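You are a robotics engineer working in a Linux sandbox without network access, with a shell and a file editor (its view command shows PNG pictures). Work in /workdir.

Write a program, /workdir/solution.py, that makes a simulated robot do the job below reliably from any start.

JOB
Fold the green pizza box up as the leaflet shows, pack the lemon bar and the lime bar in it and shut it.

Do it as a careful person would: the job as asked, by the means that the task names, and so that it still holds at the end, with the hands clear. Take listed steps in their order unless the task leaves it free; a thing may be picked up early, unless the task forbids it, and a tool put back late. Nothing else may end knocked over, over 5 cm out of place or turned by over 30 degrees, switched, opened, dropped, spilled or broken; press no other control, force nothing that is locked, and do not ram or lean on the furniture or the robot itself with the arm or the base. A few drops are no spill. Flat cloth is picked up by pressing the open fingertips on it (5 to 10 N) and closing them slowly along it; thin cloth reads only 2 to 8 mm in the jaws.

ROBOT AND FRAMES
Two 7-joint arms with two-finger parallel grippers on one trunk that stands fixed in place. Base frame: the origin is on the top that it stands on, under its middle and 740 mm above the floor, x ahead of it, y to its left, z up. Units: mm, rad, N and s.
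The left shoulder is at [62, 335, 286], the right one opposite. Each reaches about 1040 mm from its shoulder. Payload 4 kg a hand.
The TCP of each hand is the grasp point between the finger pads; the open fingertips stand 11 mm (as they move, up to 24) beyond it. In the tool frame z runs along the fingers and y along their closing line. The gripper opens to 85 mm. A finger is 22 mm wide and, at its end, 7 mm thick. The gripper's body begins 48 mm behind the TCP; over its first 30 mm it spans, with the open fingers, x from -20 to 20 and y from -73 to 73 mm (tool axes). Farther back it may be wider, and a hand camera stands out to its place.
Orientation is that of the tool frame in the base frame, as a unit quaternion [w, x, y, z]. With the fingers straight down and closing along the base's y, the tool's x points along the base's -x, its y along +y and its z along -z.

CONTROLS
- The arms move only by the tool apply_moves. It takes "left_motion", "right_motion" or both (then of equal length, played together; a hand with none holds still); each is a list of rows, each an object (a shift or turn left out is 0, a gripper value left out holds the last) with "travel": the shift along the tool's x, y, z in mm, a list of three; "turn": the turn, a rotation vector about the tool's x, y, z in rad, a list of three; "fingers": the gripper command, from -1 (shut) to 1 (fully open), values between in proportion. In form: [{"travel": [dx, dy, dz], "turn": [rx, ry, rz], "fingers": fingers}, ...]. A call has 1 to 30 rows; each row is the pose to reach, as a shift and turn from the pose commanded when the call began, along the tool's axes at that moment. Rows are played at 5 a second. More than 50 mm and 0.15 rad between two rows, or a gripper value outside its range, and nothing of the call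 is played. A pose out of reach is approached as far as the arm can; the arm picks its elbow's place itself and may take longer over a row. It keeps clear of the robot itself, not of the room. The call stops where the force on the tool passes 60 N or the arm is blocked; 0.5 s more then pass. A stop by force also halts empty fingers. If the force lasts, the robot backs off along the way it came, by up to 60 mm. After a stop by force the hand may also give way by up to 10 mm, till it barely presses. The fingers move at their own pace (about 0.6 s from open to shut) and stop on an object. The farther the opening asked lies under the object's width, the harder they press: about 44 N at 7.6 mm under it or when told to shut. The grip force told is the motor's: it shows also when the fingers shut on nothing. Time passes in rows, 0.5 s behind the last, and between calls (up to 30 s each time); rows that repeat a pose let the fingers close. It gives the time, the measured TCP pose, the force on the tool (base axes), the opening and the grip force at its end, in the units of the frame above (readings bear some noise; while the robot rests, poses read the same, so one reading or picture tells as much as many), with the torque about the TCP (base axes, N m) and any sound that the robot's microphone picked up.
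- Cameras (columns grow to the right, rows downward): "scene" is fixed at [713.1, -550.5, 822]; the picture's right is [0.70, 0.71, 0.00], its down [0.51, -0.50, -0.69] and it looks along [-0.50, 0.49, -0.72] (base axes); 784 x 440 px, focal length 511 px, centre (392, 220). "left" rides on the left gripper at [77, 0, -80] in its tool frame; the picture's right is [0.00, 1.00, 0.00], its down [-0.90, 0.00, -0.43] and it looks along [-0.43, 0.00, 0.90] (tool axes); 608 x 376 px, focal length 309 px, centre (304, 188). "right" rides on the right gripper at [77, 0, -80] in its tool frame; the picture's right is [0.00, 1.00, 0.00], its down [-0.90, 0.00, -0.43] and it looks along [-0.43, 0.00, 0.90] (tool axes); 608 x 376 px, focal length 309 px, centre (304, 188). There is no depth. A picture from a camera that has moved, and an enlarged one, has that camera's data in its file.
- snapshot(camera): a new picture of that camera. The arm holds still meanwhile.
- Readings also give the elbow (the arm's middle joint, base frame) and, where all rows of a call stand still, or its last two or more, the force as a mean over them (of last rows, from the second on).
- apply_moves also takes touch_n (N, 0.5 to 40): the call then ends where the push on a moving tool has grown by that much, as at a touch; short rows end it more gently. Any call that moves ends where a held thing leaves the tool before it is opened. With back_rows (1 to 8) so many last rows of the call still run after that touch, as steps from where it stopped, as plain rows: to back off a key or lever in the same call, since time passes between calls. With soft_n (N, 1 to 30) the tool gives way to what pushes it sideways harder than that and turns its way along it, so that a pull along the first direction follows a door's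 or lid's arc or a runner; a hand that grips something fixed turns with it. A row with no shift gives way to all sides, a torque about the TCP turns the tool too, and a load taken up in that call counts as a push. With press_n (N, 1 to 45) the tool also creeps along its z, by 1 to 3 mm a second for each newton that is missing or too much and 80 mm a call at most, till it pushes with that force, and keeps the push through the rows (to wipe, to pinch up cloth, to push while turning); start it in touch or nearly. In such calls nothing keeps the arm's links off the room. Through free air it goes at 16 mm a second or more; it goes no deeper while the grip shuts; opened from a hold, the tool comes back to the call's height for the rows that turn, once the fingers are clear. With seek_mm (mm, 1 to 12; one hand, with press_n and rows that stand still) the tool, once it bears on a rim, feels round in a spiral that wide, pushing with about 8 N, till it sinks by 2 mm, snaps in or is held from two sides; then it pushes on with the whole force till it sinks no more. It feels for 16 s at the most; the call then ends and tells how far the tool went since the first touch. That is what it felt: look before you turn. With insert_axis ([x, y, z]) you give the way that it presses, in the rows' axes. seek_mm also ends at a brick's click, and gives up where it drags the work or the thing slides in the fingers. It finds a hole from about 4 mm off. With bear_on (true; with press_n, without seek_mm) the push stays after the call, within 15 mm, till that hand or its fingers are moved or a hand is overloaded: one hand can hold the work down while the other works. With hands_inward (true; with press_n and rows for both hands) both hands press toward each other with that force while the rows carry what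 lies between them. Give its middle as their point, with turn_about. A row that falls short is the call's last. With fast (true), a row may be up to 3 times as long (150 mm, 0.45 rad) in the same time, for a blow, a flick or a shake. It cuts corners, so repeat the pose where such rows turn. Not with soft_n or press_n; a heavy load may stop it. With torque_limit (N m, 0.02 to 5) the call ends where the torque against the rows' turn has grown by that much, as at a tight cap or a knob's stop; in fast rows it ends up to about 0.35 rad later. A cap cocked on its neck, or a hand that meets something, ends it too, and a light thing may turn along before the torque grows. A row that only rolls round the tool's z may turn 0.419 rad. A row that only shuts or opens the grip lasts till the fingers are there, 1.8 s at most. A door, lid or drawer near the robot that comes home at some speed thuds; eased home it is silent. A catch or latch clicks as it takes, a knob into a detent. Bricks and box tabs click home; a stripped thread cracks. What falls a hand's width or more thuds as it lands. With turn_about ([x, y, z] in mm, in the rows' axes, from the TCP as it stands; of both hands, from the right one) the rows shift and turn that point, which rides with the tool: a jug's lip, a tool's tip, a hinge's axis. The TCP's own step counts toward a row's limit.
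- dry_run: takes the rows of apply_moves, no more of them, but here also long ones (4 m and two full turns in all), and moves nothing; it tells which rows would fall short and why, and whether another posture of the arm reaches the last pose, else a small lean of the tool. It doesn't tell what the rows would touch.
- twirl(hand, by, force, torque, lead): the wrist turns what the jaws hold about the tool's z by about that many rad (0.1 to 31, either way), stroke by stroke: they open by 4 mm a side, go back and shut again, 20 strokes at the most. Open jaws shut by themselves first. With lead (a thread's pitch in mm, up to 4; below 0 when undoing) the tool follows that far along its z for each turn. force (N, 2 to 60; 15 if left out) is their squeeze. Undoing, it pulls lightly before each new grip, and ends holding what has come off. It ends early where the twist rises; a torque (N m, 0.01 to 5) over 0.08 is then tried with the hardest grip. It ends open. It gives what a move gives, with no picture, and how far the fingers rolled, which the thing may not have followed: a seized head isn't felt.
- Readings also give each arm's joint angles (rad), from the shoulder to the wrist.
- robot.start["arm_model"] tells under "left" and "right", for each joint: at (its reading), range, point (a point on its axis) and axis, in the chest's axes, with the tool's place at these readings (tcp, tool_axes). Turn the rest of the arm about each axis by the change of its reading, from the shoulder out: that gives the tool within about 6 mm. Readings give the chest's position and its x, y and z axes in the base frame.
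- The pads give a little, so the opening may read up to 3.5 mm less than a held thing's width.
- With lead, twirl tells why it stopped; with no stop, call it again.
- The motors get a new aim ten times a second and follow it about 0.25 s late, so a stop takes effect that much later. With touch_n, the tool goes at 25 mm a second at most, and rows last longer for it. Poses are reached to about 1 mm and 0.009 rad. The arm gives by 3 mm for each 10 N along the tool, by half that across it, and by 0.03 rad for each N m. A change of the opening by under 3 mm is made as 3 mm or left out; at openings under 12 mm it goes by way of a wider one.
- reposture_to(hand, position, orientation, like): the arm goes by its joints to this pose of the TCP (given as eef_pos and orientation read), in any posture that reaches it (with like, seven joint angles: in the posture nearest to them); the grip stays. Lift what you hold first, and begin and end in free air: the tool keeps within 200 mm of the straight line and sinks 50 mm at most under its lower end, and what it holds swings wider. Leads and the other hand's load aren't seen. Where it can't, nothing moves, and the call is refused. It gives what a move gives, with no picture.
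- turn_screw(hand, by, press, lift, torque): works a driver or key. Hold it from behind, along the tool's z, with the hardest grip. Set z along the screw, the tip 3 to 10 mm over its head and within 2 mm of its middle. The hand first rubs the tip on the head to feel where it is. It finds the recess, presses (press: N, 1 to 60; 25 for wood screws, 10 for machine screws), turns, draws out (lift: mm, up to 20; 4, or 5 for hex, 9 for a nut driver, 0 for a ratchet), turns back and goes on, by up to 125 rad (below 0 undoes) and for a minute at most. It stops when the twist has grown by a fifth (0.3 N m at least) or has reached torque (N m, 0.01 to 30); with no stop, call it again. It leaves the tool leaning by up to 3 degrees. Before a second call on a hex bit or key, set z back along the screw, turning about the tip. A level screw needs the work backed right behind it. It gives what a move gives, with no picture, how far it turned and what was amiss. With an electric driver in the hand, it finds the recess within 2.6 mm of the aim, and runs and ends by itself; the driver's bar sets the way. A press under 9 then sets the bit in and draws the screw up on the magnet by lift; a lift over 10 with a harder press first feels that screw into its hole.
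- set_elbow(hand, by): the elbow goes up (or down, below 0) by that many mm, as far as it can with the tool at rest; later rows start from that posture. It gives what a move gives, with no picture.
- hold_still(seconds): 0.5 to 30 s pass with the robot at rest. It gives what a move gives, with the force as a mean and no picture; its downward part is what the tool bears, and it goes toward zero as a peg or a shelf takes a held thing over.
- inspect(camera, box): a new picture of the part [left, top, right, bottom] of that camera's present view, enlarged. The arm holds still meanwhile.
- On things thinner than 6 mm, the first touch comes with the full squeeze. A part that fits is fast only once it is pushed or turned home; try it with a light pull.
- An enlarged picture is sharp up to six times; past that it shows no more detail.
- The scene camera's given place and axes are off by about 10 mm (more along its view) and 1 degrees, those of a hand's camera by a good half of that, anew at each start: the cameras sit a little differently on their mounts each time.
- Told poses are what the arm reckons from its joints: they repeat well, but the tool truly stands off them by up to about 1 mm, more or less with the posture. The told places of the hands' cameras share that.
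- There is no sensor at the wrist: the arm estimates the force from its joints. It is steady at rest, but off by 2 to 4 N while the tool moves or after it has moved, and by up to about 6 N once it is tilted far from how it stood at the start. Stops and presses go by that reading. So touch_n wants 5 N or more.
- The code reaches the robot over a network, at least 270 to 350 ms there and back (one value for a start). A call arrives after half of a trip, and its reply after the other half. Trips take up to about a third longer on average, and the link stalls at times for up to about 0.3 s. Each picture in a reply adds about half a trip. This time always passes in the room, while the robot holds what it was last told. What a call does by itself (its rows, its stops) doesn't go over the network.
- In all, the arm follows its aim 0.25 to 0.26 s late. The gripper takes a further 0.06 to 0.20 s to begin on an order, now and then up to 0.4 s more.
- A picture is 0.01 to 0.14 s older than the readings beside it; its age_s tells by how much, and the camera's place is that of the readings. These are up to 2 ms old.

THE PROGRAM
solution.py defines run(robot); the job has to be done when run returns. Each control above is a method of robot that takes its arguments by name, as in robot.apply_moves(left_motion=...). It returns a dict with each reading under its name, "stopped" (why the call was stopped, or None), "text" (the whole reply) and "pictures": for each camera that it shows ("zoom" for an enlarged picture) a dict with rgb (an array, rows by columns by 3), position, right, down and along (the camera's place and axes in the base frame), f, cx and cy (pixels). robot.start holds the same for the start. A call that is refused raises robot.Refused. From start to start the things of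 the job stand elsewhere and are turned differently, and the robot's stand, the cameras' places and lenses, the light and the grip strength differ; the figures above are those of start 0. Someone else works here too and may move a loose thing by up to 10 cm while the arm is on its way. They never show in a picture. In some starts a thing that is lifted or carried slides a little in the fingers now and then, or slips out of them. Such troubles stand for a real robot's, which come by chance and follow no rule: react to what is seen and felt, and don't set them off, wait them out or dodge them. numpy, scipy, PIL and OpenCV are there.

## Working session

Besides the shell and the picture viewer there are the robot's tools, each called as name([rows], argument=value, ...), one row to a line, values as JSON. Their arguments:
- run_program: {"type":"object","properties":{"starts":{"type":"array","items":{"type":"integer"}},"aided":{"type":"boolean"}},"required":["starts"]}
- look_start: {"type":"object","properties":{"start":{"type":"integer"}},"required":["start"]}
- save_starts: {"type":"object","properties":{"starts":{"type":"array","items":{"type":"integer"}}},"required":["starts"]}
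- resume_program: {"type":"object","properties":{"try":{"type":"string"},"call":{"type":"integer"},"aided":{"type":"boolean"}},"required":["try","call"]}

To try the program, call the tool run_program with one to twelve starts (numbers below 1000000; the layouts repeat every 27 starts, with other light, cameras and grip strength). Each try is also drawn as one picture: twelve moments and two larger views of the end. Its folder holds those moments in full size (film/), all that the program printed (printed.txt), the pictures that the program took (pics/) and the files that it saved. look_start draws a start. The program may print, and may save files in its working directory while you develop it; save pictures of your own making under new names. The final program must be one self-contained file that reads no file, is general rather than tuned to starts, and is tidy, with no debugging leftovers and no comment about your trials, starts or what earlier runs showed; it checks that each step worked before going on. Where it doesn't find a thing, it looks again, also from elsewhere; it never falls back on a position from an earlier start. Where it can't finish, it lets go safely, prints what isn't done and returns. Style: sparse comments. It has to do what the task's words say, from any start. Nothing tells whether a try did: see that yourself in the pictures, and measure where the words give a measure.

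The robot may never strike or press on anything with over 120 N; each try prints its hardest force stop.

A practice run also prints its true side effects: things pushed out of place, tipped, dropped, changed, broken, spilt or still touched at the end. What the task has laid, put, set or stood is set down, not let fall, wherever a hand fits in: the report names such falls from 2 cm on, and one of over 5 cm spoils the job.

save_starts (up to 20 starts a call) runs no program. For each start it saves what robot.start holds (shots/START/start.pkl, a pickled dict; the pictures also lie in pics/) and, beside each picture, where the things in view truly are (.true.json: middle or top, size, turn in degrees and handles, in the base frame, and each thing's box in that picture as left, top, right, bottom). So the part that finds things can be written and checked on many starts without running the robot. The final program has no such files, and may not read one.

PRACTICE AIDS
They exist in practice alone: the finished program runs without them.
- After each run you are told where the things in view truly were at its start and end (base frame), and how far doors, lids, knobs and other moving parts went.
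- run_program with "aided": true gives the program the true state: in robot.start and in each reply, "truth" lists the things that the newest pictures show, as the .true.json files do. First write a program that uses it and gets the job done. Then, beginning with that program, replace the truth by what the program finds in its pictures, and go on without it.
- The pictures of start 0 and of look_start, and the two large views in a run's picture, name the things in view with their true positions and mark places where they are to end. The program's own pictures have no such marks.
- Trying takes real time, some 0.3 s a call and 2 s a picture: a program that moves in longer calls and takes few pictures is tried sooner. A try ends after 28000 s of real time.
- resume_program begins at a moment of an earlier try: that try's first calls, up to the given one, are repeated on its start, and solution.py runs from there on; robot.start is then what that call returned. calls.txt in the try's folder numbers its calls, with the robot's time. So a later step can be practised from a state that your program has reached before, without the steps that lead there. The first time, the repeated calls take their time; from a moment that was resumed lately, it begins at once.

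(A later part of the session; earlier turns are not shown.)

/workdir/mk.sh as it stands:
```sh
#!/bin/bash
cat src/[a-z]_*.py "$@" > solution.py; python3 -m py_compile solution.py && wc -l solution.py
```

```bash
cd /workdir && cat src/g_job.py | head -c 29800
```

```text
# ---------------------------------------------------------------- the job

BARS = ("lemon", "lime")
SURVEYS = ([((140, 180, 500), 180), ((400, 150, 520), -90), ((330, 200, 460), 0), ((250, 430, 480), 90)],
           [((200, 600, 500), 90), ((480, 380, 500), 0), ((480, 150, 480), 0), ((230, 150, 560), -90)])
HALF_TURNS = np.array([[0, 0, 0], [0, 0, 180.0]])


def low_points(shapes, ways, spots):
    """Where the box and the hands come down to a bar's height."""
    points = [box_points(shape, 20) for shape in shapes]
    for way in ways:
        centres, radii = balls_of(between(way.poses, 20))
        low = centres[..., 2] - radii < BAR[2] + 8
        points += [centres[low] + np.outer((low * radii)[low], [*toward(a, 1), 0]) for a in range(0, 360, 90)]
    points = np.vstack(points)
    return place_all(points[points[:, 2] < 45] * [1, 1, 0], np.array(spots)).reshape(-1, 3)


def moved(a, b):
    return norm(a[:2] - b[:2]) + 2 * abs(wrap(a[2] - b[2], 180))


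class Job:
    """left: the steps still to do; bars: the spots of those not yet packed; unchecked: the step whose outcome is to be looked at."""

    def __init__(self, robot):
        self.arms, self.mounts, self.order = Arms(robot), Mounts(), stages()
        self.left, self.tries = frozenset(itertools.chain(*self.order)), collections.Counter()
        self.spot, self.angles, self.bars, self.packed, self.sought = None, {}, {}, [], set()
        self.pilot, self.unchecked, self.roles = None, None, {}

    def work(self):
        self.survey()
        for _ in range(100):
            try:
                if self.unchecked:
                    self.review()
                if not self.left:
                    return
                self.advance()
            except (Trouble, self.arms.robot.Refused) as trouble:
                self.recover(trouble)

    def recover(self, trouble):
        self.tries["mishaps"] += 1
        if self.tries["mishaps"] > 15 or isinstance(trouble, DeadEnd):
            raise trouble
        self.shun(1)
        self.unchecked = self.unchecked or Step()

    def shun(self, cost):
        for hand, way in self.roles.items():
            self.room.shunned[hand, id(way.at)] += cost

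    def review(self):
        step = self.unchecked
        self.let_go()
        self.look(step)
        if step.done(self.angles):
            self.left -= {step}
        else:
            self.shun(0.2)
            if step.falls_back(self.angles):
                self.left |= {earlier for before, stage in zip(self.order, self.order[1:]) if step in stage for earlier in before}
        for slot, name in itertools.product([s for s in self.left if isinstance(s, Pack)], list(self.bars)):
            if name in self.bars and slot.holds(self.spot, self.bars[name]) and self.angles.get("back", 0) > 25:
                self.packed.append(unplace(place(bar_points(8), self.bars.pop(name)), self.spot))
                self.left -= {slot}
        self.unchecked, self.roles = None, {}

    def advance(self):
        for _, step, station, roles in self.plan.choices(self.left, self.spot, self.bars.values(), bool(self.walls())):
            if station is None:
                return self.pack(step) if isinstance(step, Pack) else self.do(step, roles)
            drag = self.find_drag(station)
            if drag:
                return self.drag(*drag)
        raise DeadEnd("the hands can't get at the box for " + self.plan.pending(self.left)[0].name)

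    # ---- looking

    def shoot(self, hands=HANDS):
        balls = robot_balls(self.arms.last, {h: self.arms.pose(h) for h in HANDS})
        return [View(self.arms.robot.snapshot(camera=h)["pictures"][h], h, self.mounts.errors[HANDS.index(h)], balls) for h in hands]

    def survey(self):
        arms, views, tops = self.arms, [], {}
        for h, q in arms.aim.items():
            ups = [q.opened(0).raised(d) for d in range(0, max(1, int(410 - q.p[2])), 10)]
            tops[h] = [ups[0]] + [u for u in ups if arm_shape(h, u.p, u.R @ yaw(180))[3] > 20][-1:]
        with contextlib.suppress(Trouble):
            arms.must(tops, 45)
        for tour in SURVEYS * 2:
            for point, heading in tour:
                poses = {h: lens_at(np.multiply(point, [1, SIDE[h], 1]), heading * SIDE[h]) for h in HANDS}
                if views:
                    arms.must({h: sweep(h, arms.aim[h], poses[h]) for h in HANDS}, 45)
                else:
                    for h in sorted(HANDS, key=lambda h: SIDE[h] * arms.aim[h].p[1]):
                        arms.reposture(h, poses[h])
                views = views[-10:] + self.shoot()
            if self.make_out(views):
                self.plan, self.pilot = Plan(self.room, self.spot, self.order), Pilot(arms, self.room)
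                self.plan.reckon(self.bars.values())
                return self.note_things()
        raise DeadEnd("the flat box and both bars were not found")

    def make_out(self, views):
        spot = find_blank(views)
        if spot is None:
            return False
        fit = fit_box(views, self.mounts, spot, {}, reaches=(12, 12, 8, 5, 3, 2))
        self.spot = np.r_[fit.spot[:2], wrap(fit.spot[2] - 90) + 90]
        self.bars = {name: find_bar(views, name, (self.spot, {})) for name in BARS}
        if fit.share < 0.5 or any(bar is None for bar in self.bars.values()):
            return False
        self.mounts.learn(fit)
        self.room = Room(views, self.spot, list(self.bars.values()))
        return True

    def note_things(self, without=None, shapes=()):
        box = np.vstack([box_points(shape, 8) for shape in shapes or [self.angles]] + self.packed)
        bars = [place(bar_points(8), spot) for name, spot in self.bars.items() if name != without]
        self.pilot.things = cKDTree(np.vstack([place(box, self.spot), *bars]))

    def stand_back(self, sight, elsewhere):
        goals = {}
        for hand in sorted(HANDS, key=lambda h: -SIDE[h] * sight[:, 1].mean()):
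            goals[hand] = self.pilot.perch(hand, sight, list(goals.values()), elsewhere)
        self.pilot.bring(goals)

    def look(self, step=Step()):
        """Finds the box and the bars again, from other places too if need be; after a step also the hinges that it bent."""
        guesses = [{**self.angles, **outcome} for outcome in (step.result, *step.relapses) if outcome] + [self.angles]
        self.note_things(shapes=guesses)
        for attempt in range(step.seen_from_afar, 5):
            if attempt:
                self.stand_back(place(box_points(guesses[0], 50), self.spot), attempt > 1)
            views = self.shoot()
            fit = study(views, self.mounts, self.spot, guesses, step.watch)
            if attempt and fit.share < 0.5:
                fit = study(views, self.mounts, search_box(views, self.spot, guesses[0]), guesses, step.watch if attempt < 3 else HINGES)
            if fit.share > 0.5 and fit.doubt < 4 and all(fit.blur[name] < 4 for name in step.watch):
                break
        if fit.share < 0.35 or fit.doubt > 6:
            raise Trouble("the box can't be made out")
        if fit.share > 0.6:
            self.mounts.learn(fit)
        self.spot, self.angles = fit.spot, fit.angles
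        self.note_things()
        self.find_bars(views)

    def find_bars(self, views):
        box = self.spot, self.angles
        for attempt in range(5):
            for name, old in self.bars.items():
                spot = find_bar(views, name, box, old if attempt < 3 else None)
                if spot is None:
                    if max(in_sight(v, place(bar_points(), old), *box).mean() for v in views) > 0.9:
                        self.sought.add(name)
                elif name in self.sought or norm(spot[:2] - old[:2]) > 22:
                    self.bars[name] = np.r_[spot[:2], old[2] + wrap(spot[2] - old[2], 180)]
                    self.sought.discard(name)
            if not self.sought:
                self.plan.reckon(self.bars.values())
                return self.note_things()
            self.stand_back(place(bar_points(40) * [2, 4, 1], self.bars[min(self.sought)]), attempt > 0)
            views = self.shoot()
        raise DeadEnd(f"the {min(self.sought)} bar is not to be found lying flat")

    def confirm_box(self):
        fit = fit_box(self.shoot(), self.mounts, self.spot, self.angles, reaches=(10, 6, 3))
        if self.tries[self.unchecked] < 3 and (fit.share < 0.3 or fit.doubt < 4 and moved(fit.spot, self.spot) > 9):
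            raise Trouble("the box has been moved")

    # ---- folding and shifting

    def approach(self, roles, spot, busy):
        """Hovers for the ways, which are given at spot; tells whether everything still lies as it did."""
        self.roles, before = roles, [self.spot, *self.bars.values()]
        goals = {h: way.poses[0].placed(spot) for h, way in roles.items()}
        for hand in [h for h in HANDS if h not in roles]:
            goals[hand] = self.pilot.perch(hand, place(box_points(self.angles, 60), self.spot), [*goals.values(), *busy])
        self.pilot.bring(goals)
        self.look()
        if max(map(moved, before, [self.spot, *self.bars.values()])) > 10:
            return False
        if any(norm(self.arms.aim[h].p - q.p) > 10 for h, q in goals.items()):
            self.pilot.bring(goals)
        return True

    def do(self, step, roles):
        if self.tries[step] > 4:
            raise DeadEnd(step.name + " does not work")
        if self.make_room(low_points(step.shapes, roles.values(), [self.spot])):
            return
        if self.approach(roles, self.spot, [q.placed(self.spot) for way in roles.values() for q in way.poses]):
            self.arms.rehearse({h: [q.placed(self.spot) for q in way.poses] for h, way in roles.items()})
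            self.unchecked = step
            self.tries[step] += 1
            hands = [Hand(self.arms, h, way, self.spot, self.confirm_box) for h, way in roles.items()]
            step.perform(self.angles, self.tries[step] - 1, *hands)

    def walls(self):
        if self.angles.get("lid", 0) > 20:
            return []
        front = ["front"] if self.angles.get("front", 0) > 80 else []
        return front + [side for side in SIDES if abs(self.angles.get(side, 0) - 90) < 9 and not self.packed]

    def find_drag(self, station):
        """Hand, way and the box's spots on a clear course to the station, or None."""
        options, box = [], cKDTree(box_points(self.angles, 8))
        for early in ((0, 0, 0), (1, 0, 0), (0, 1, 0), (0, 0, 1), (1, 1, 0)):
            corners = [self.spot, np.where(early, station, self.spot), station]
            spots = np.vstack([self.spot] + [np.linspace(a, b, int(moved(a, b) / 14) + 2)[1:] for a, b in zip(corners, corners[1:]) if moved(a, b)])
            gap = box_gap(self.room, [self.angles], spots)
            if gap.min() > min(0, gap[0] - 1):
                for wall, hand in itertools.product(self.walls(), HANDS):
                    for way in pinches(wall):
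                        centres, radii = balls_of(way.poses)
                        rolls = arm_shape(hand, place_all(way.at.p, spots), yaw(spots[:, 2]) @ way.at.R)[2]
                        if np.ptp(rolls) < 180 and (box.query(centres[:, 6:])[0] - radii[6:]).min() > 2:
                            cost = way_cost(self.room, hand, way, spots)[0].max() + len(spots) / 10 + float(strain(max(gap.min(), 0), 15))
                            options.append((cost, hand, way, spots))
        cost, *drag = min(options, key=first, default=[np.inf])
        return drag if cost < np.inf else None

    def drag(self, hand, way, spots):
        grip = way.at.opened(1).raised(1)
        if self.make_room(low_points([self.angles], [way], spots)):
            return
        if self.approach({hand: way}, self.spot, [grip.placed(spot) for spot in [*spots[::3], spots[-1]]]):
            self.unchecked = Step()
            Hand(self.arms, hand, way, self.spot, self.confirm_box).pinch()
            spots = spots + np.linspace(self.spot - spots[0], 0, len(spots))
            try:
                self.arms.must({hand: [grip.placed(spot) for spot in spots]}, 20)
            finally:
                self.spot = spots[norm(place_all(grip.p, spots) - self.arms.pose(hand).p).argmin()]

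    # ---- the bars

    def make_room(self, points):
        """Puts a bar aside that lies among the points; tells whether there was one."""
        for name, spot in self.bars.items():
            if bar_gap(points, spot).min() < 14:
                if not self.park(name, points):
                    raise Trouble(f"the {name} bar is in the way")
                return True
        return False

    def outlook(self):
        """What the steps to come will sweep, and where the box will lie for each bar that is packed."""
        left, spot, shape, swept, packing = self.left, self.spot, self.angles, [np.full((1, 3), 1e4)], []
        while any(isinstance(step, Pack) for step in left):
            choices = self.plan.choices(left, spot, self.bars.values(), left != self.left or bool(self.walls()))
            if not choices:
                break
            _, step, station, roles = choices[0]
            if station is not None:
                swept.append(low_points([shape], [], np.linspace(spot, station, 6)))
                spot = station
            swept.append(low_points(step.shapes, roles.values(), [spot]))
            packing += [(step, spot)] if isinstance(step, Pack) else []
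            left, shape = left - {step}, step.shapes[-1]
        return np.vstack(swept), packing

    def grip_costs(self, spots, floor=0.0):
        """For each hand and each way to hold a bar: the cost for each of the spots, as it is and turned by half a turn."""
        spots, costs = (spots[:, None] + HALF_TURNS).reshape(-1, 3), {}
        for i, way in enumerate(BAR_GRIPS):
            way = way._replace(poses=[q.raised(floor) for q in way.poses])
            crowding = grip_strain(self.pilot.things, way.poses[1], spots)
            for hand in HANDS:
                costs[hand, i] = (way_cost(self.room, hand, way, spots)[0] + crowding).reshape(-1, 2)
        return costs

    def pick_costs(self, name):
        self.note_things(without=name)
        return {key: cost[0] for key, cost in self.grip_costs(self.bars[name][None], bar_floor(self.bars[name], self.spot)).items()}

    def slot_costs(self, step, box):
        return {(hand, i): np.array([way_cost(self.room, hand, way, box[None])[0][0] for way in ways])
                for hand in HANDS for i, ways in enumerate(step.ways)}

    def park(self, name, points, for_packing=False):
        """Sets a bar down clear of the points, if it can be where it may stay till it is packed; tells whether it found a place."""
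        swept, packing = self.outlook()
        picks = self.pick_costs(name)
        spots = np.mgrid[-60:500:20, -600:780:20, 0:180:30].reshape(3, -1).T.astype(float)
        spots = spots[self.room.support(spots) > 45]
        outline = place_all(bar_points(25) * [1, 1, 0], spots)
        gap = np.minimum(*(tree.query(outline, distance_upper_bound=60)[0] for tree in (cKDTree(points), self.pilot.things)))
        gap = np.minimum.reduce([gap - 24, self.room.gap(outline) - 16, self.room.support(outline) - 16]).min(1)
        spots, outline, gap = spots[gap > 0], outline[gap > 0], gap[gap > 0]
        puts = self.grip_costs(spots)
        cost = np.interp(cKDTree(swept).query(outline, distance_upper_bound=60)[0].min(1), [20, 45], [4, 0])
        cost += strain(gap, 20) + norm(spots[:, :2] - self.bars[name][:2]) / 250
        for step, box in packing[:1] if for_packing else packing:
            onward = np.min([puts[key].min(1) + slot.min() for key, slot in self.slot_costs(step, box).items()], 0)
            cost += onward if for_packing else np.minimum(onward, 8) / len(packing)
        totals = {key: cost + picks[key].min() + puts[key].min(1) for key in puts}
        key = min(totals, key=lambda key: totals[key].min(initial=np.inf))
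        if totals[key].min(initial=np.inf) < np.inf:
            k = totals[key].argmin()
            self.carry(name, *key, picks[key].argmin(), lambda: spots[k] + HALF_TURNS[puts[key][k].argmin()], 0)
            return True

    def pack(self, step):
        puts, options = self.slot_costs(step, self.spot), []
        for name, spot in self.bars.items():
            order = norm(step.spot(self.spot)[:2] - spot[:2]) / 400
            options += [(pick.min() + puts[key].min() + order, name, key, pick.argmin()) for key, pick in self.pick_costs(name).items()]
        cost, name, key, k = min(options, key=first)
        self.tries[step] += 1
        if self.tries[step] > 9:
            raise DeadEnd(step.name + " does not work")
        if cost < np.inf:
            self.carry(name, *key, k, lambda: step.spot(self.spot) + HALF_TURNS[puts[key].argmin()], CARD)
        elif not any(self.park(name, low_points(step.shapes, [], [self.spot]), True) for name in list(self.bars)):
            self.plan.rule_out(step, self.spot)

    def carry(self, name, hand, i, k, goal, floor):
        """Carries a bar low over the table and sets it down; goal gives the spot."""
        arms, way = self.arms, BAR_GRIPS[i]
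        source = lambda: self.bars[name] + HALF_TURNS[k]
        self.note_things()
        self.sought.add(name)
        if not self.approach({hand: way}, source(), [q.placed(spot) for spot in (source(), goal()) for q in way.poses]):
            return
        self.unchecked, grip = Step(), way.at.raised(bar_floor(source(), self.spot))
        self.sought.add(name)
        arms.must({hand: [grip.raised(36).placed(source())]}, 30)
        seen = find_bar(self.shoot([hand]), name, (self.spot, self.angles), source())
        if seen is None and self.tries[name] < 2 or seen is not None and moved(seen, source()) > 12:
            self.tries[name] += 1
            return
        pick = grip.placed(source())
        arms.play({hand: between([arms.aim[hand], pick], 6)}, touch_n=6)
        if arms.aim[hand].p[2] > pick.p[2] + 4 or not arms.squeeze(hand, BAR[1]):
            raise Trouble(f"the {name} bar was missed")
        self.note_things(without=name)
        self.pilot.load = {hand: (np.r_[bar_points(18), bar_points(18) * [1, 1, 0]] - way.at.p) @ way.at.R}
        self.held = name, hand, pick.opened(arms.aim[hand].w)
        put = way.at.opened(arms.aim[hand].w).raised(floor).placed(goal())
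        arms.must({hand: [arms.aim[hand].raised(18)]}, 10, carrying=True)
        self.pilot.bring({hand: put.raised(64 if floor else 18)}, free=[OTHER[hand]])
        self.set_down(put)

    def set_down(self, pose):
        arms, (name, hand, _) = self.arms, self.held
        if arms.holds(hand):
            arms.must({hand: [pose.raised(14)]}, 15, carrying=True)
            arms.play({hand: between([arms.aim[hand], pose], 4)}, carrying=True, touch_n=6)
        self.release()

    def release(self):
        name, hand, _ = self.held
        p, R, _ = self.arms.pose(hand)
        self.bars[name], self.pilot.load = np.r_[p[:2], angle_of(R[1, 1], -R[0, 1])], {}
        self.arms.grip(hand, 54)

    def let_go(self):
        """Sets down what is held, and lifts the hands off the work."""
        arms = self.arms
        if self.pilot and self.pilot.load:
            _, hand, pick = self.held
            with contextlib.suppress(Trouble):
                if arms.holds(hand):
                    self.pilot.bring({hand: pick.raised(18)}, free=[OTHER[hand]])
                    self.set_down(pick)
            if self.pilot.load:
                self.release()
        for h in HANDS:
            if 0 < arms.aim[h].w < 30 or 30 < arms.aim[h].w < 54:
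                arms.grip(h, 30 if arms.aim[h].w < 30 else 54)
        for hands in HANDS, HANDS[:1], HANDS[1:]:
            with contextlib.suppress(Trouble):
                arms.rise([h for h in hands if arms.aim[h].p[2] < HOVER - 20], HOVER)


def run(robot):
    job = Job(robot)
    try:
        job.work()
    except (Trouble, robot.Refused) as trouble:
        print("Stopped:", trouble)
    with contextlib.suppress(Trouble, robot.Refused):
        job.let_go()
    if job.left:
        print("Not done:", ", ".join(dict.fromkeys(step.name for stage in job.order for step in stage if step in job.left)))
    else:
        print("The box is folded, holds both bars and is shut.")
```

```bash
cd /workdir && cat t_aid.py | head -c 7000; echo ------; cat rs.py | head -c 4000; echo -----; cat lg.sh lc.sh; cat stub.py | head -c 7000
```

```text
# ---- dev patch: logs, saved views, truth
import pickle, time, traceback
OVERRIDE = False
LOG, SHOTS = [], []
NAMES = {'left side': ('side', -1), 'right side': ('side', 1), 'back wall': 'back', 'front wall': 'front', 'wall top': 'rim', 'inner wall': 'inner', 'lid': 'lid', 'lid flap': 'flap',
         'left lid wing': ('wing', -1), 'right lid wing': ('wing', 1), 'left back ear': ('ear', -1, 1), 'right back ear': ('ear', 1, 1), 'left front ear': ('ear', -1, -1), 'right front ear': ('ear', 1, -1)}
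TRUTH = dict(angles={}, bars={}, spot=None, tilt={})
def short(k): return k if isinstance(k, str) else k[0][0] + ''.join('-+'[v > 0] for v in k[1:])
def label(st): return type(st).__name__ + (' ' + short(st.panel) if hasattr(st, 'panel') else '')
def I(v): return ' '.join(str(int(round(x))) for x in v)
def absorb(r):
    old = dict(TRUTH['angles']), TRUTH['spot'], dict(TRUTH['bars']); o = []
    for t in r.get('truth') or []:
        n = t['name']
        if n == 'green pizza box': TRUTH['spot'] = np.r_[t['centre'][:2], wrap(t['yaw'] - 90) + 90]; TRUTH['tilt']['box'] = t.get('tilt')
        elif n[16:] in NAMES and 'now' in t: TRUTH['angles'][NAMES[n[16:]]] = t['now']
        elif n.endswith(' bar') and n[:-4] in BARS: TRUTH['bars'][n[:-4]] = np.r_[t['centre'][:2], wrap(t['yaw'] - 90, 180)]; TRUTH['tilt'][n] = (t.get('tilt'), t['centre'][2])
    o += [f'{short(k)}={v:.0f}' for k, v in TRUTH['angles'].items() if abs(v - old[0].get(k, 0)) > 0.9]
    if TRUTH['spot'] is not None and (old[1] is None or moved(old[1], TRUTH['spot']) > 0.9): o.append(f"box({I(TRUTH['spot'])})")
    o += [f"{k}({I(v)}){TRUTH['tilt'][k + ' bar']}" for k, v in TRUTH['bars'].items() if k not in old[2] or moved(old[2][k], v) > 1.5]
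    return ' '.join(o)
class Spy:
    def __init__(s, robot): s.r, s.start, s.Refused, s.n = robot, robot.start, robot.Refused, 0; absorb(robot.start)
    def __getattr__(s, name):
        def call(**k):
            r = getattr(s.r, name)(**k); s.n += 1; t = absorb(r)
            if name == 'dry_run': LOG.append('  #dry ' + r['text'][:300].replace('\n', ' ')); return r
            o = f"  #{s.n} {r.get('time', 0):.0f}s {name[:5]}"
            if name != 'snapshot':
                for h in HANDS:
                    m = k.get(h + '_motion')
                    o += f" |{h[0]}" + (f"*{len(m)} p({I(r[h + '_eef_pos'])}) w{r[h + '_gripper_width']:.0f}/{r[h + '_gripper_force']:.0f}" if m else '') + f" F({I(r[h + '_contact_force'])})"
                o += ' ' + ' '.join(l[:150] for l in r['text'].split('\n') if l and not l.startswith(('time', 'left_', 'right_', 'chest', 'pictures', 'left joints', 'right joints', 'stops so')))
            if name != 'snapshot' or t: LOG.append(o + (' T: ' + t if t else ''))
            return r
        return call
def spy_on(cls, name, f):
    g = getattr(cls, name)
    def h(self, *a, **k):
        LOG.append(f(self, *a, **k)); flush(); return g(self, *a, **k)
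    setattr(cls, name, h)
def flush():
    open('log.txt', 'w').write('\n'.join(LOG) + '\n'); pickle.dump(SHOTS, open('shots.pkl', 'wb'))
def wayinfo(w):
    q = w.poses[1]; hd, ln = stance(q.R); return f'({I(q.p)}) h{hd:.0f} l({I(ln)})'
spy_on(Job, 'do', lambda s, st, roles: f"DO {label(st)} try{s.tries[st]} box({I(s.spot)}) " + ' '.join(f'{h}:{wayinfo(w)}' for h, w in roles.items()))
spy_on(Job, 'drag', lambda s, h, w, sp: f'DRAG {h} {wayinfo(w)} ({I(sp[0])})->({I(sp[-1])}) n{len(sp)}')
spy_on(Job, 'carry', lambda s, n, h, i, k, g, f: f'CARRY {n} {h} {i}/{k} ({I(s.bars[n])})->({I(g())})')
spy_on(Job, 'recover', lambda s, t: f'TROUBLE {t} @' + '<'.join(f.name for f in traceback.extract_tb(t.__traceback__)[::-1][:5]))
spy_on(Job, 'stand_back', lambda s, p, e: f'STANDBACK {e} {s.sought}')
_shoot = Job.shoot
def shoot(self, hands=HANDS):
    V = _shoot(self, hands)
    SHOTS.append(dict(call=self.arms.robot.n, last={k: v for k, v in self.arms.last.items() if k not in ('pictures', 'truth')}, told=[(v.told, v.f, v.centre) for v in V],
                      mounts=self.mounts.errors.copy(), trust=self.mounts.trust.copy(), spot=self.spot, angles=dict(self.angles), bars=dict(self.bars), by=traceback.extract_stack()[-2].name,
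                      step=getattr(self, 'watching', None), truth=pickle.loads(pickle.dumps(TRUTH))))
    return V
Job.shoot = shoot
_make_out = Job.make_out
def make_out(self, views):
    ok = _make_out(self, views)
    if ok: pickle.dump(dict(height=self.room.height, table=self.room.table, spot=self.spot, bars=self.bars), open('room.pkl', 'wb')); LOG.append(f'ROOM box({I(self.spot)}) ' + ' '.join(f'{k}({I(v)})' for k, v in self.bars.items()) + f' table({I(self.room.table.ravel())})')
    return ok
Job.make_out = make_out
_fit, FITS = fit_box, []
def fit_box(*a, **k):
    f = _fit(*a, **k); FITS.append(f); del FITS[:-1]; return f
_study = study
def study(*a):
    f = _study(*a); LOG.append(f'  ~ ({I(f.spot)}) sh{f.share:.2f} d{f.doubt:.1f} ' + ' '.join(f'{short(k)}={f.angles[k]:.0f}±{f.blur[k]:.0f}' for k in a[-1])); return f
_confirm = Job.confirm_box
def confirm(self):
    try: _confirm(self)
    finally: f = FITS[-1]; LOG.append(f'  ~ confirm {np.round(f.spot - self.spot, 1)} sh{f.share:.2f} d{f.doubt:.1f}')
Job.confirm_box = confirm
_look = Job.look
def look(self, step=Step()):
    self.watching = label(step) if type(step) is not Step else None
    _look(self, step)
    o = 'SEE ' + (label(step) + ' ' + ' '.join(f'{short(k)}={self.angles.get(k, 0):.0f}' for k in step.watch) if self.watching else '')
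    if TRUTH['spot'] is not None:
        o += f" err({np.round(self.spot - TRUTH['spot'], 1)}) " + ' '.join(f'{short(k)}:{self.angles.get(k, 0) - v:+.0f}' for k, v in TRUTH['angles'].items() if abs(self.angles.get(k, 0) - v) > 6)
    LOG.append(o if self.watching else '  ' + o); self.watching = None
Job.look = look
_run = run
def run(robot):
    t = time.time()
    try: _run(Spy(robot))
    except Exception: LOG.append(traceback.format_exc()); print(traceback.format_exc(limit=-2)[-300:])
    finally: LOG.append(f'END real {time.time() - t:.0f}s'); flush()
------
# rs.py RUN:CALL:STAGE[:snippet] ... : patch that restores the job's state for resume_program
import sys,pickle,base64,zlib
ALL={}
for arg in sys.argv[1:]:
    run,call,stage,*snip=arg.split(':',3); call=int(call)
    S=[s for s in pickle.load(open(f'runs/{run}/shots.pkl','rb')) if s['call']<=call][-1]
    st={k:S[k] for k in ('mounts','trust','spot','angles','bars')}; st['room']=pickle.load(open(f'runs/{run}/room.pkl','rb')); st['stage']=stage; st['snip']=''.join(snip)
    t=float([l for l in open(f'runs/{run}/calls.txt') if l.split()[0]==str(call)][0].split()[1]); ALL[t]=st
    print(run,t,S['call'],S['spot'].round(),{k:round(v) for k,v in S['angles'].items() if isinstance(k,str)})
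open('t_res.py','w').write(f'''
import base64, zlib
ALL = pickle.loads(zlib.decompress(base64.b64decode({base64.b64encode(zlib.compress(pickle.dumps(ALL)))!r})))
def survey(self):
    ST = ALL[min(ALL, key=lambda t: abs(t - self.arms.last['time']))]; pickle.dump(ST['room'], open('room.pkl', 'wb'))
    self.room = Room.__new__(Room); self.room.build(ST['room']['height']); self.room.table = ST['room']['table']
    self.mounts.errors, self.mounts.trust, self.spot, self.angles, self.bars = (ST[k] for k in ('mounts', 'trust', 'spot', 'angles', 'bars'))
    steps = list(itertools.chain(*self.order)); k = [type(s).__name__ + (short(s.panel) if hasattr(s, 'panel') else '') for s in steps].index(ST['stage'])
    self.left = frozenset(steps[k:]); step = steps[k]
    for h in HANDS: self.arms.aim[h] = self.arms.aim[h].opened(0 if self.arms.width(h) < 3 else round(self.arms.width(h)))
    self.plan, self.pilot = Plan(self.room, self.spot, self.order), Pilot(self.arms, self.room)
    self.unchecked = Step(); self.plan.reckon(self.bars.values()); self.note_things()
    exec(ST['snip'])
Job.survey = survey
''')
-----
#!/bin/bash
# lg.sh RUN from-pattern nlines
d=$(ls -d runs/$1 | tail -1)
if [ -z "$2" ]; then grep -v '^  #' $d/log.txt | cut -c1-170; else grep -m1 -A${3:-20} -E "$2" $d/log.txt | cut -c1-${4:-230}; fi
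#!/bin/bash
# lc.sh RUN pattern n width : compact log
./lg.sh $1 "$2" ${3:-20} 500 | sed -E 's/ apply//; s/the commanded pose.*T:/T:/; s/; the commanded pose.*//; s/ w0\/[0-9]+//g; s/hand out of reach, approached as far as the arm can/OOR/; s/\|[lr] F\(-?[0-3] -?[0-3] -?[0-3]\) //g' | grep -v '^  ~ [c]\|^  SEE' | cut -c1-${4:-170}
# kinematic dry run of the executor on the surveyed rooms
exec(open('t4.py').read().split("if __name__")[0])
import traceback
class Stub:
    class Refused(Exception): pass
    def __init__(s):
        s.q={h:lens_at(np.multiply((250,430,480),[1,SIDE[h],1]),90*SIDE[h]) for h in HANDS}; s.t=0; s.calls=0; s.start=s.reply(); s.minslack=99
    def reply(s):
        r=dict(text='heard: click, click',stopped=None,time=s.t)
        for h,q in s.q.items():
            x,y,z,w=Rotation.from_matrix(q.R).as_quat()
            r.update({h+'_eef_pos':q.p+[0,0,4]*np.array(q.p[2]<23.5),h+'_orientation':[w,x,y,z],h+'_gripper_width':q.w,h+'_gripper_force':3*(30<q.w<47),h+'_contact_force':[0,0,0],h+'_joint angles':joints_for(h,q),h+'_elbow':arm_shape(h,q.p,q.R)[0]})
        return r
    def apply_moves(s,**k):
        for h in HANDS:
            rows=k.get(h+'_motion')
            if rows:
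                assert len(rows)<=30; p,R,_=s.q[h]; a=s.q[h]
                for r in rows:
                    b=Pose(p+R@r['travel'],R@turn(np.degrees(r['turn'])),round((r['fingers']+1)*42.5,3))
                    assert norm(b.p-a.p)<=50 and norm(turn_of(a.R.T@b.R))<8.55,(norm(b.p-a.p),norm(turn_of(a.R.T@b.R))); a=b
                    s.minslack=min(s.minslack,arm_shape(h,b.p,b.R)[3])
                s.q[h]=b; n=len(rows)
        s.t+=n/5+.9; s.calls+=1; return s.reply()
    def dry_run(s,**k): return dict(text='')
    def hold_still(s,seconds): s.t+=seconds+.4; return s.reply()
def survey(self):
    self.room,self.spot,B=room_of(N); self.bars=dict(zip(BARS,B))
    self.plan=Plan(self.room,self.spot,self.order); self.plan.reckon(self.bars.values()); self.pilot=Pilot(self.arms,self.room); self.note_things()
    self.arms.force=lambda h:np.zeros(3)
def look(self,step=Step()):
    self.arms.robot.t+=1
    if type(step) is not Step:
        if step.seen_from_afar: self.stand_back(place(box_points({**self.angles,**step.result},50),self.spot),False)
        self.angles={**self.angles,**step.result}; out.append(f'{label(step)}')
    self.sought.clear(); self.plan.reckon(self.bars.values())
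    self.note_things()
Job.survey,Job.look=survey,look
Job.confirm_box=lambda s:None
Job.shoot=lambda s,h=HANDS:[]
def find_bar(views,name,box,near=None): return near
def wrapm(name,f):
    g=getattr(Job,name)
    def h(self,*a): out.append(f(self,*a)); return g(self,*a)
    setattr(Job,name,h)
wrapm('drag',lambda s,h,w,sp:f'drag{h[0]}{np.round(sp[-1]).astype(int).tolist()}')
wrapm('carry',lambda s,n,h,i,k,g,f:f'carry:{n},{h[0]}{np.round(s.bars[n]).astype(int).tolist()}>{np.round(g()).astype(int).tolist()}')
wrapm('recover',lambda s,t:f'!!{t}')
_s=Flight.search
def search(self):
    t=time.time(); r=_s(self)
    if len(r)>2 or time.time()-t>2: out.append(f'<{len(r)}legs {time.time()-t:.0f}s>')
    return r
Flight.search=search
for N in map(int,sys.argv[1:]):
    out=[]; t=time.time(); R=Stub()
    try: run(R)
    except Exception: print(traceback.format_exc(limit=-3)[-400:])
    print(N,' '.join(out),f'| robot {R.t:.0f}s calls {R.calls} slack {R.minslack:.0f} cpu {time.time()-t:.0f}',flush=True)
```

```bash
cd /workdir && ./mk.sh t_aid.py && grep -h '#dry' runs/07*/log.txt | sort | uniq -c | sort -rn | head -5 | cut -c1-400
```

```text
2080 solution.py
     19   #dry every row is in reach
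```

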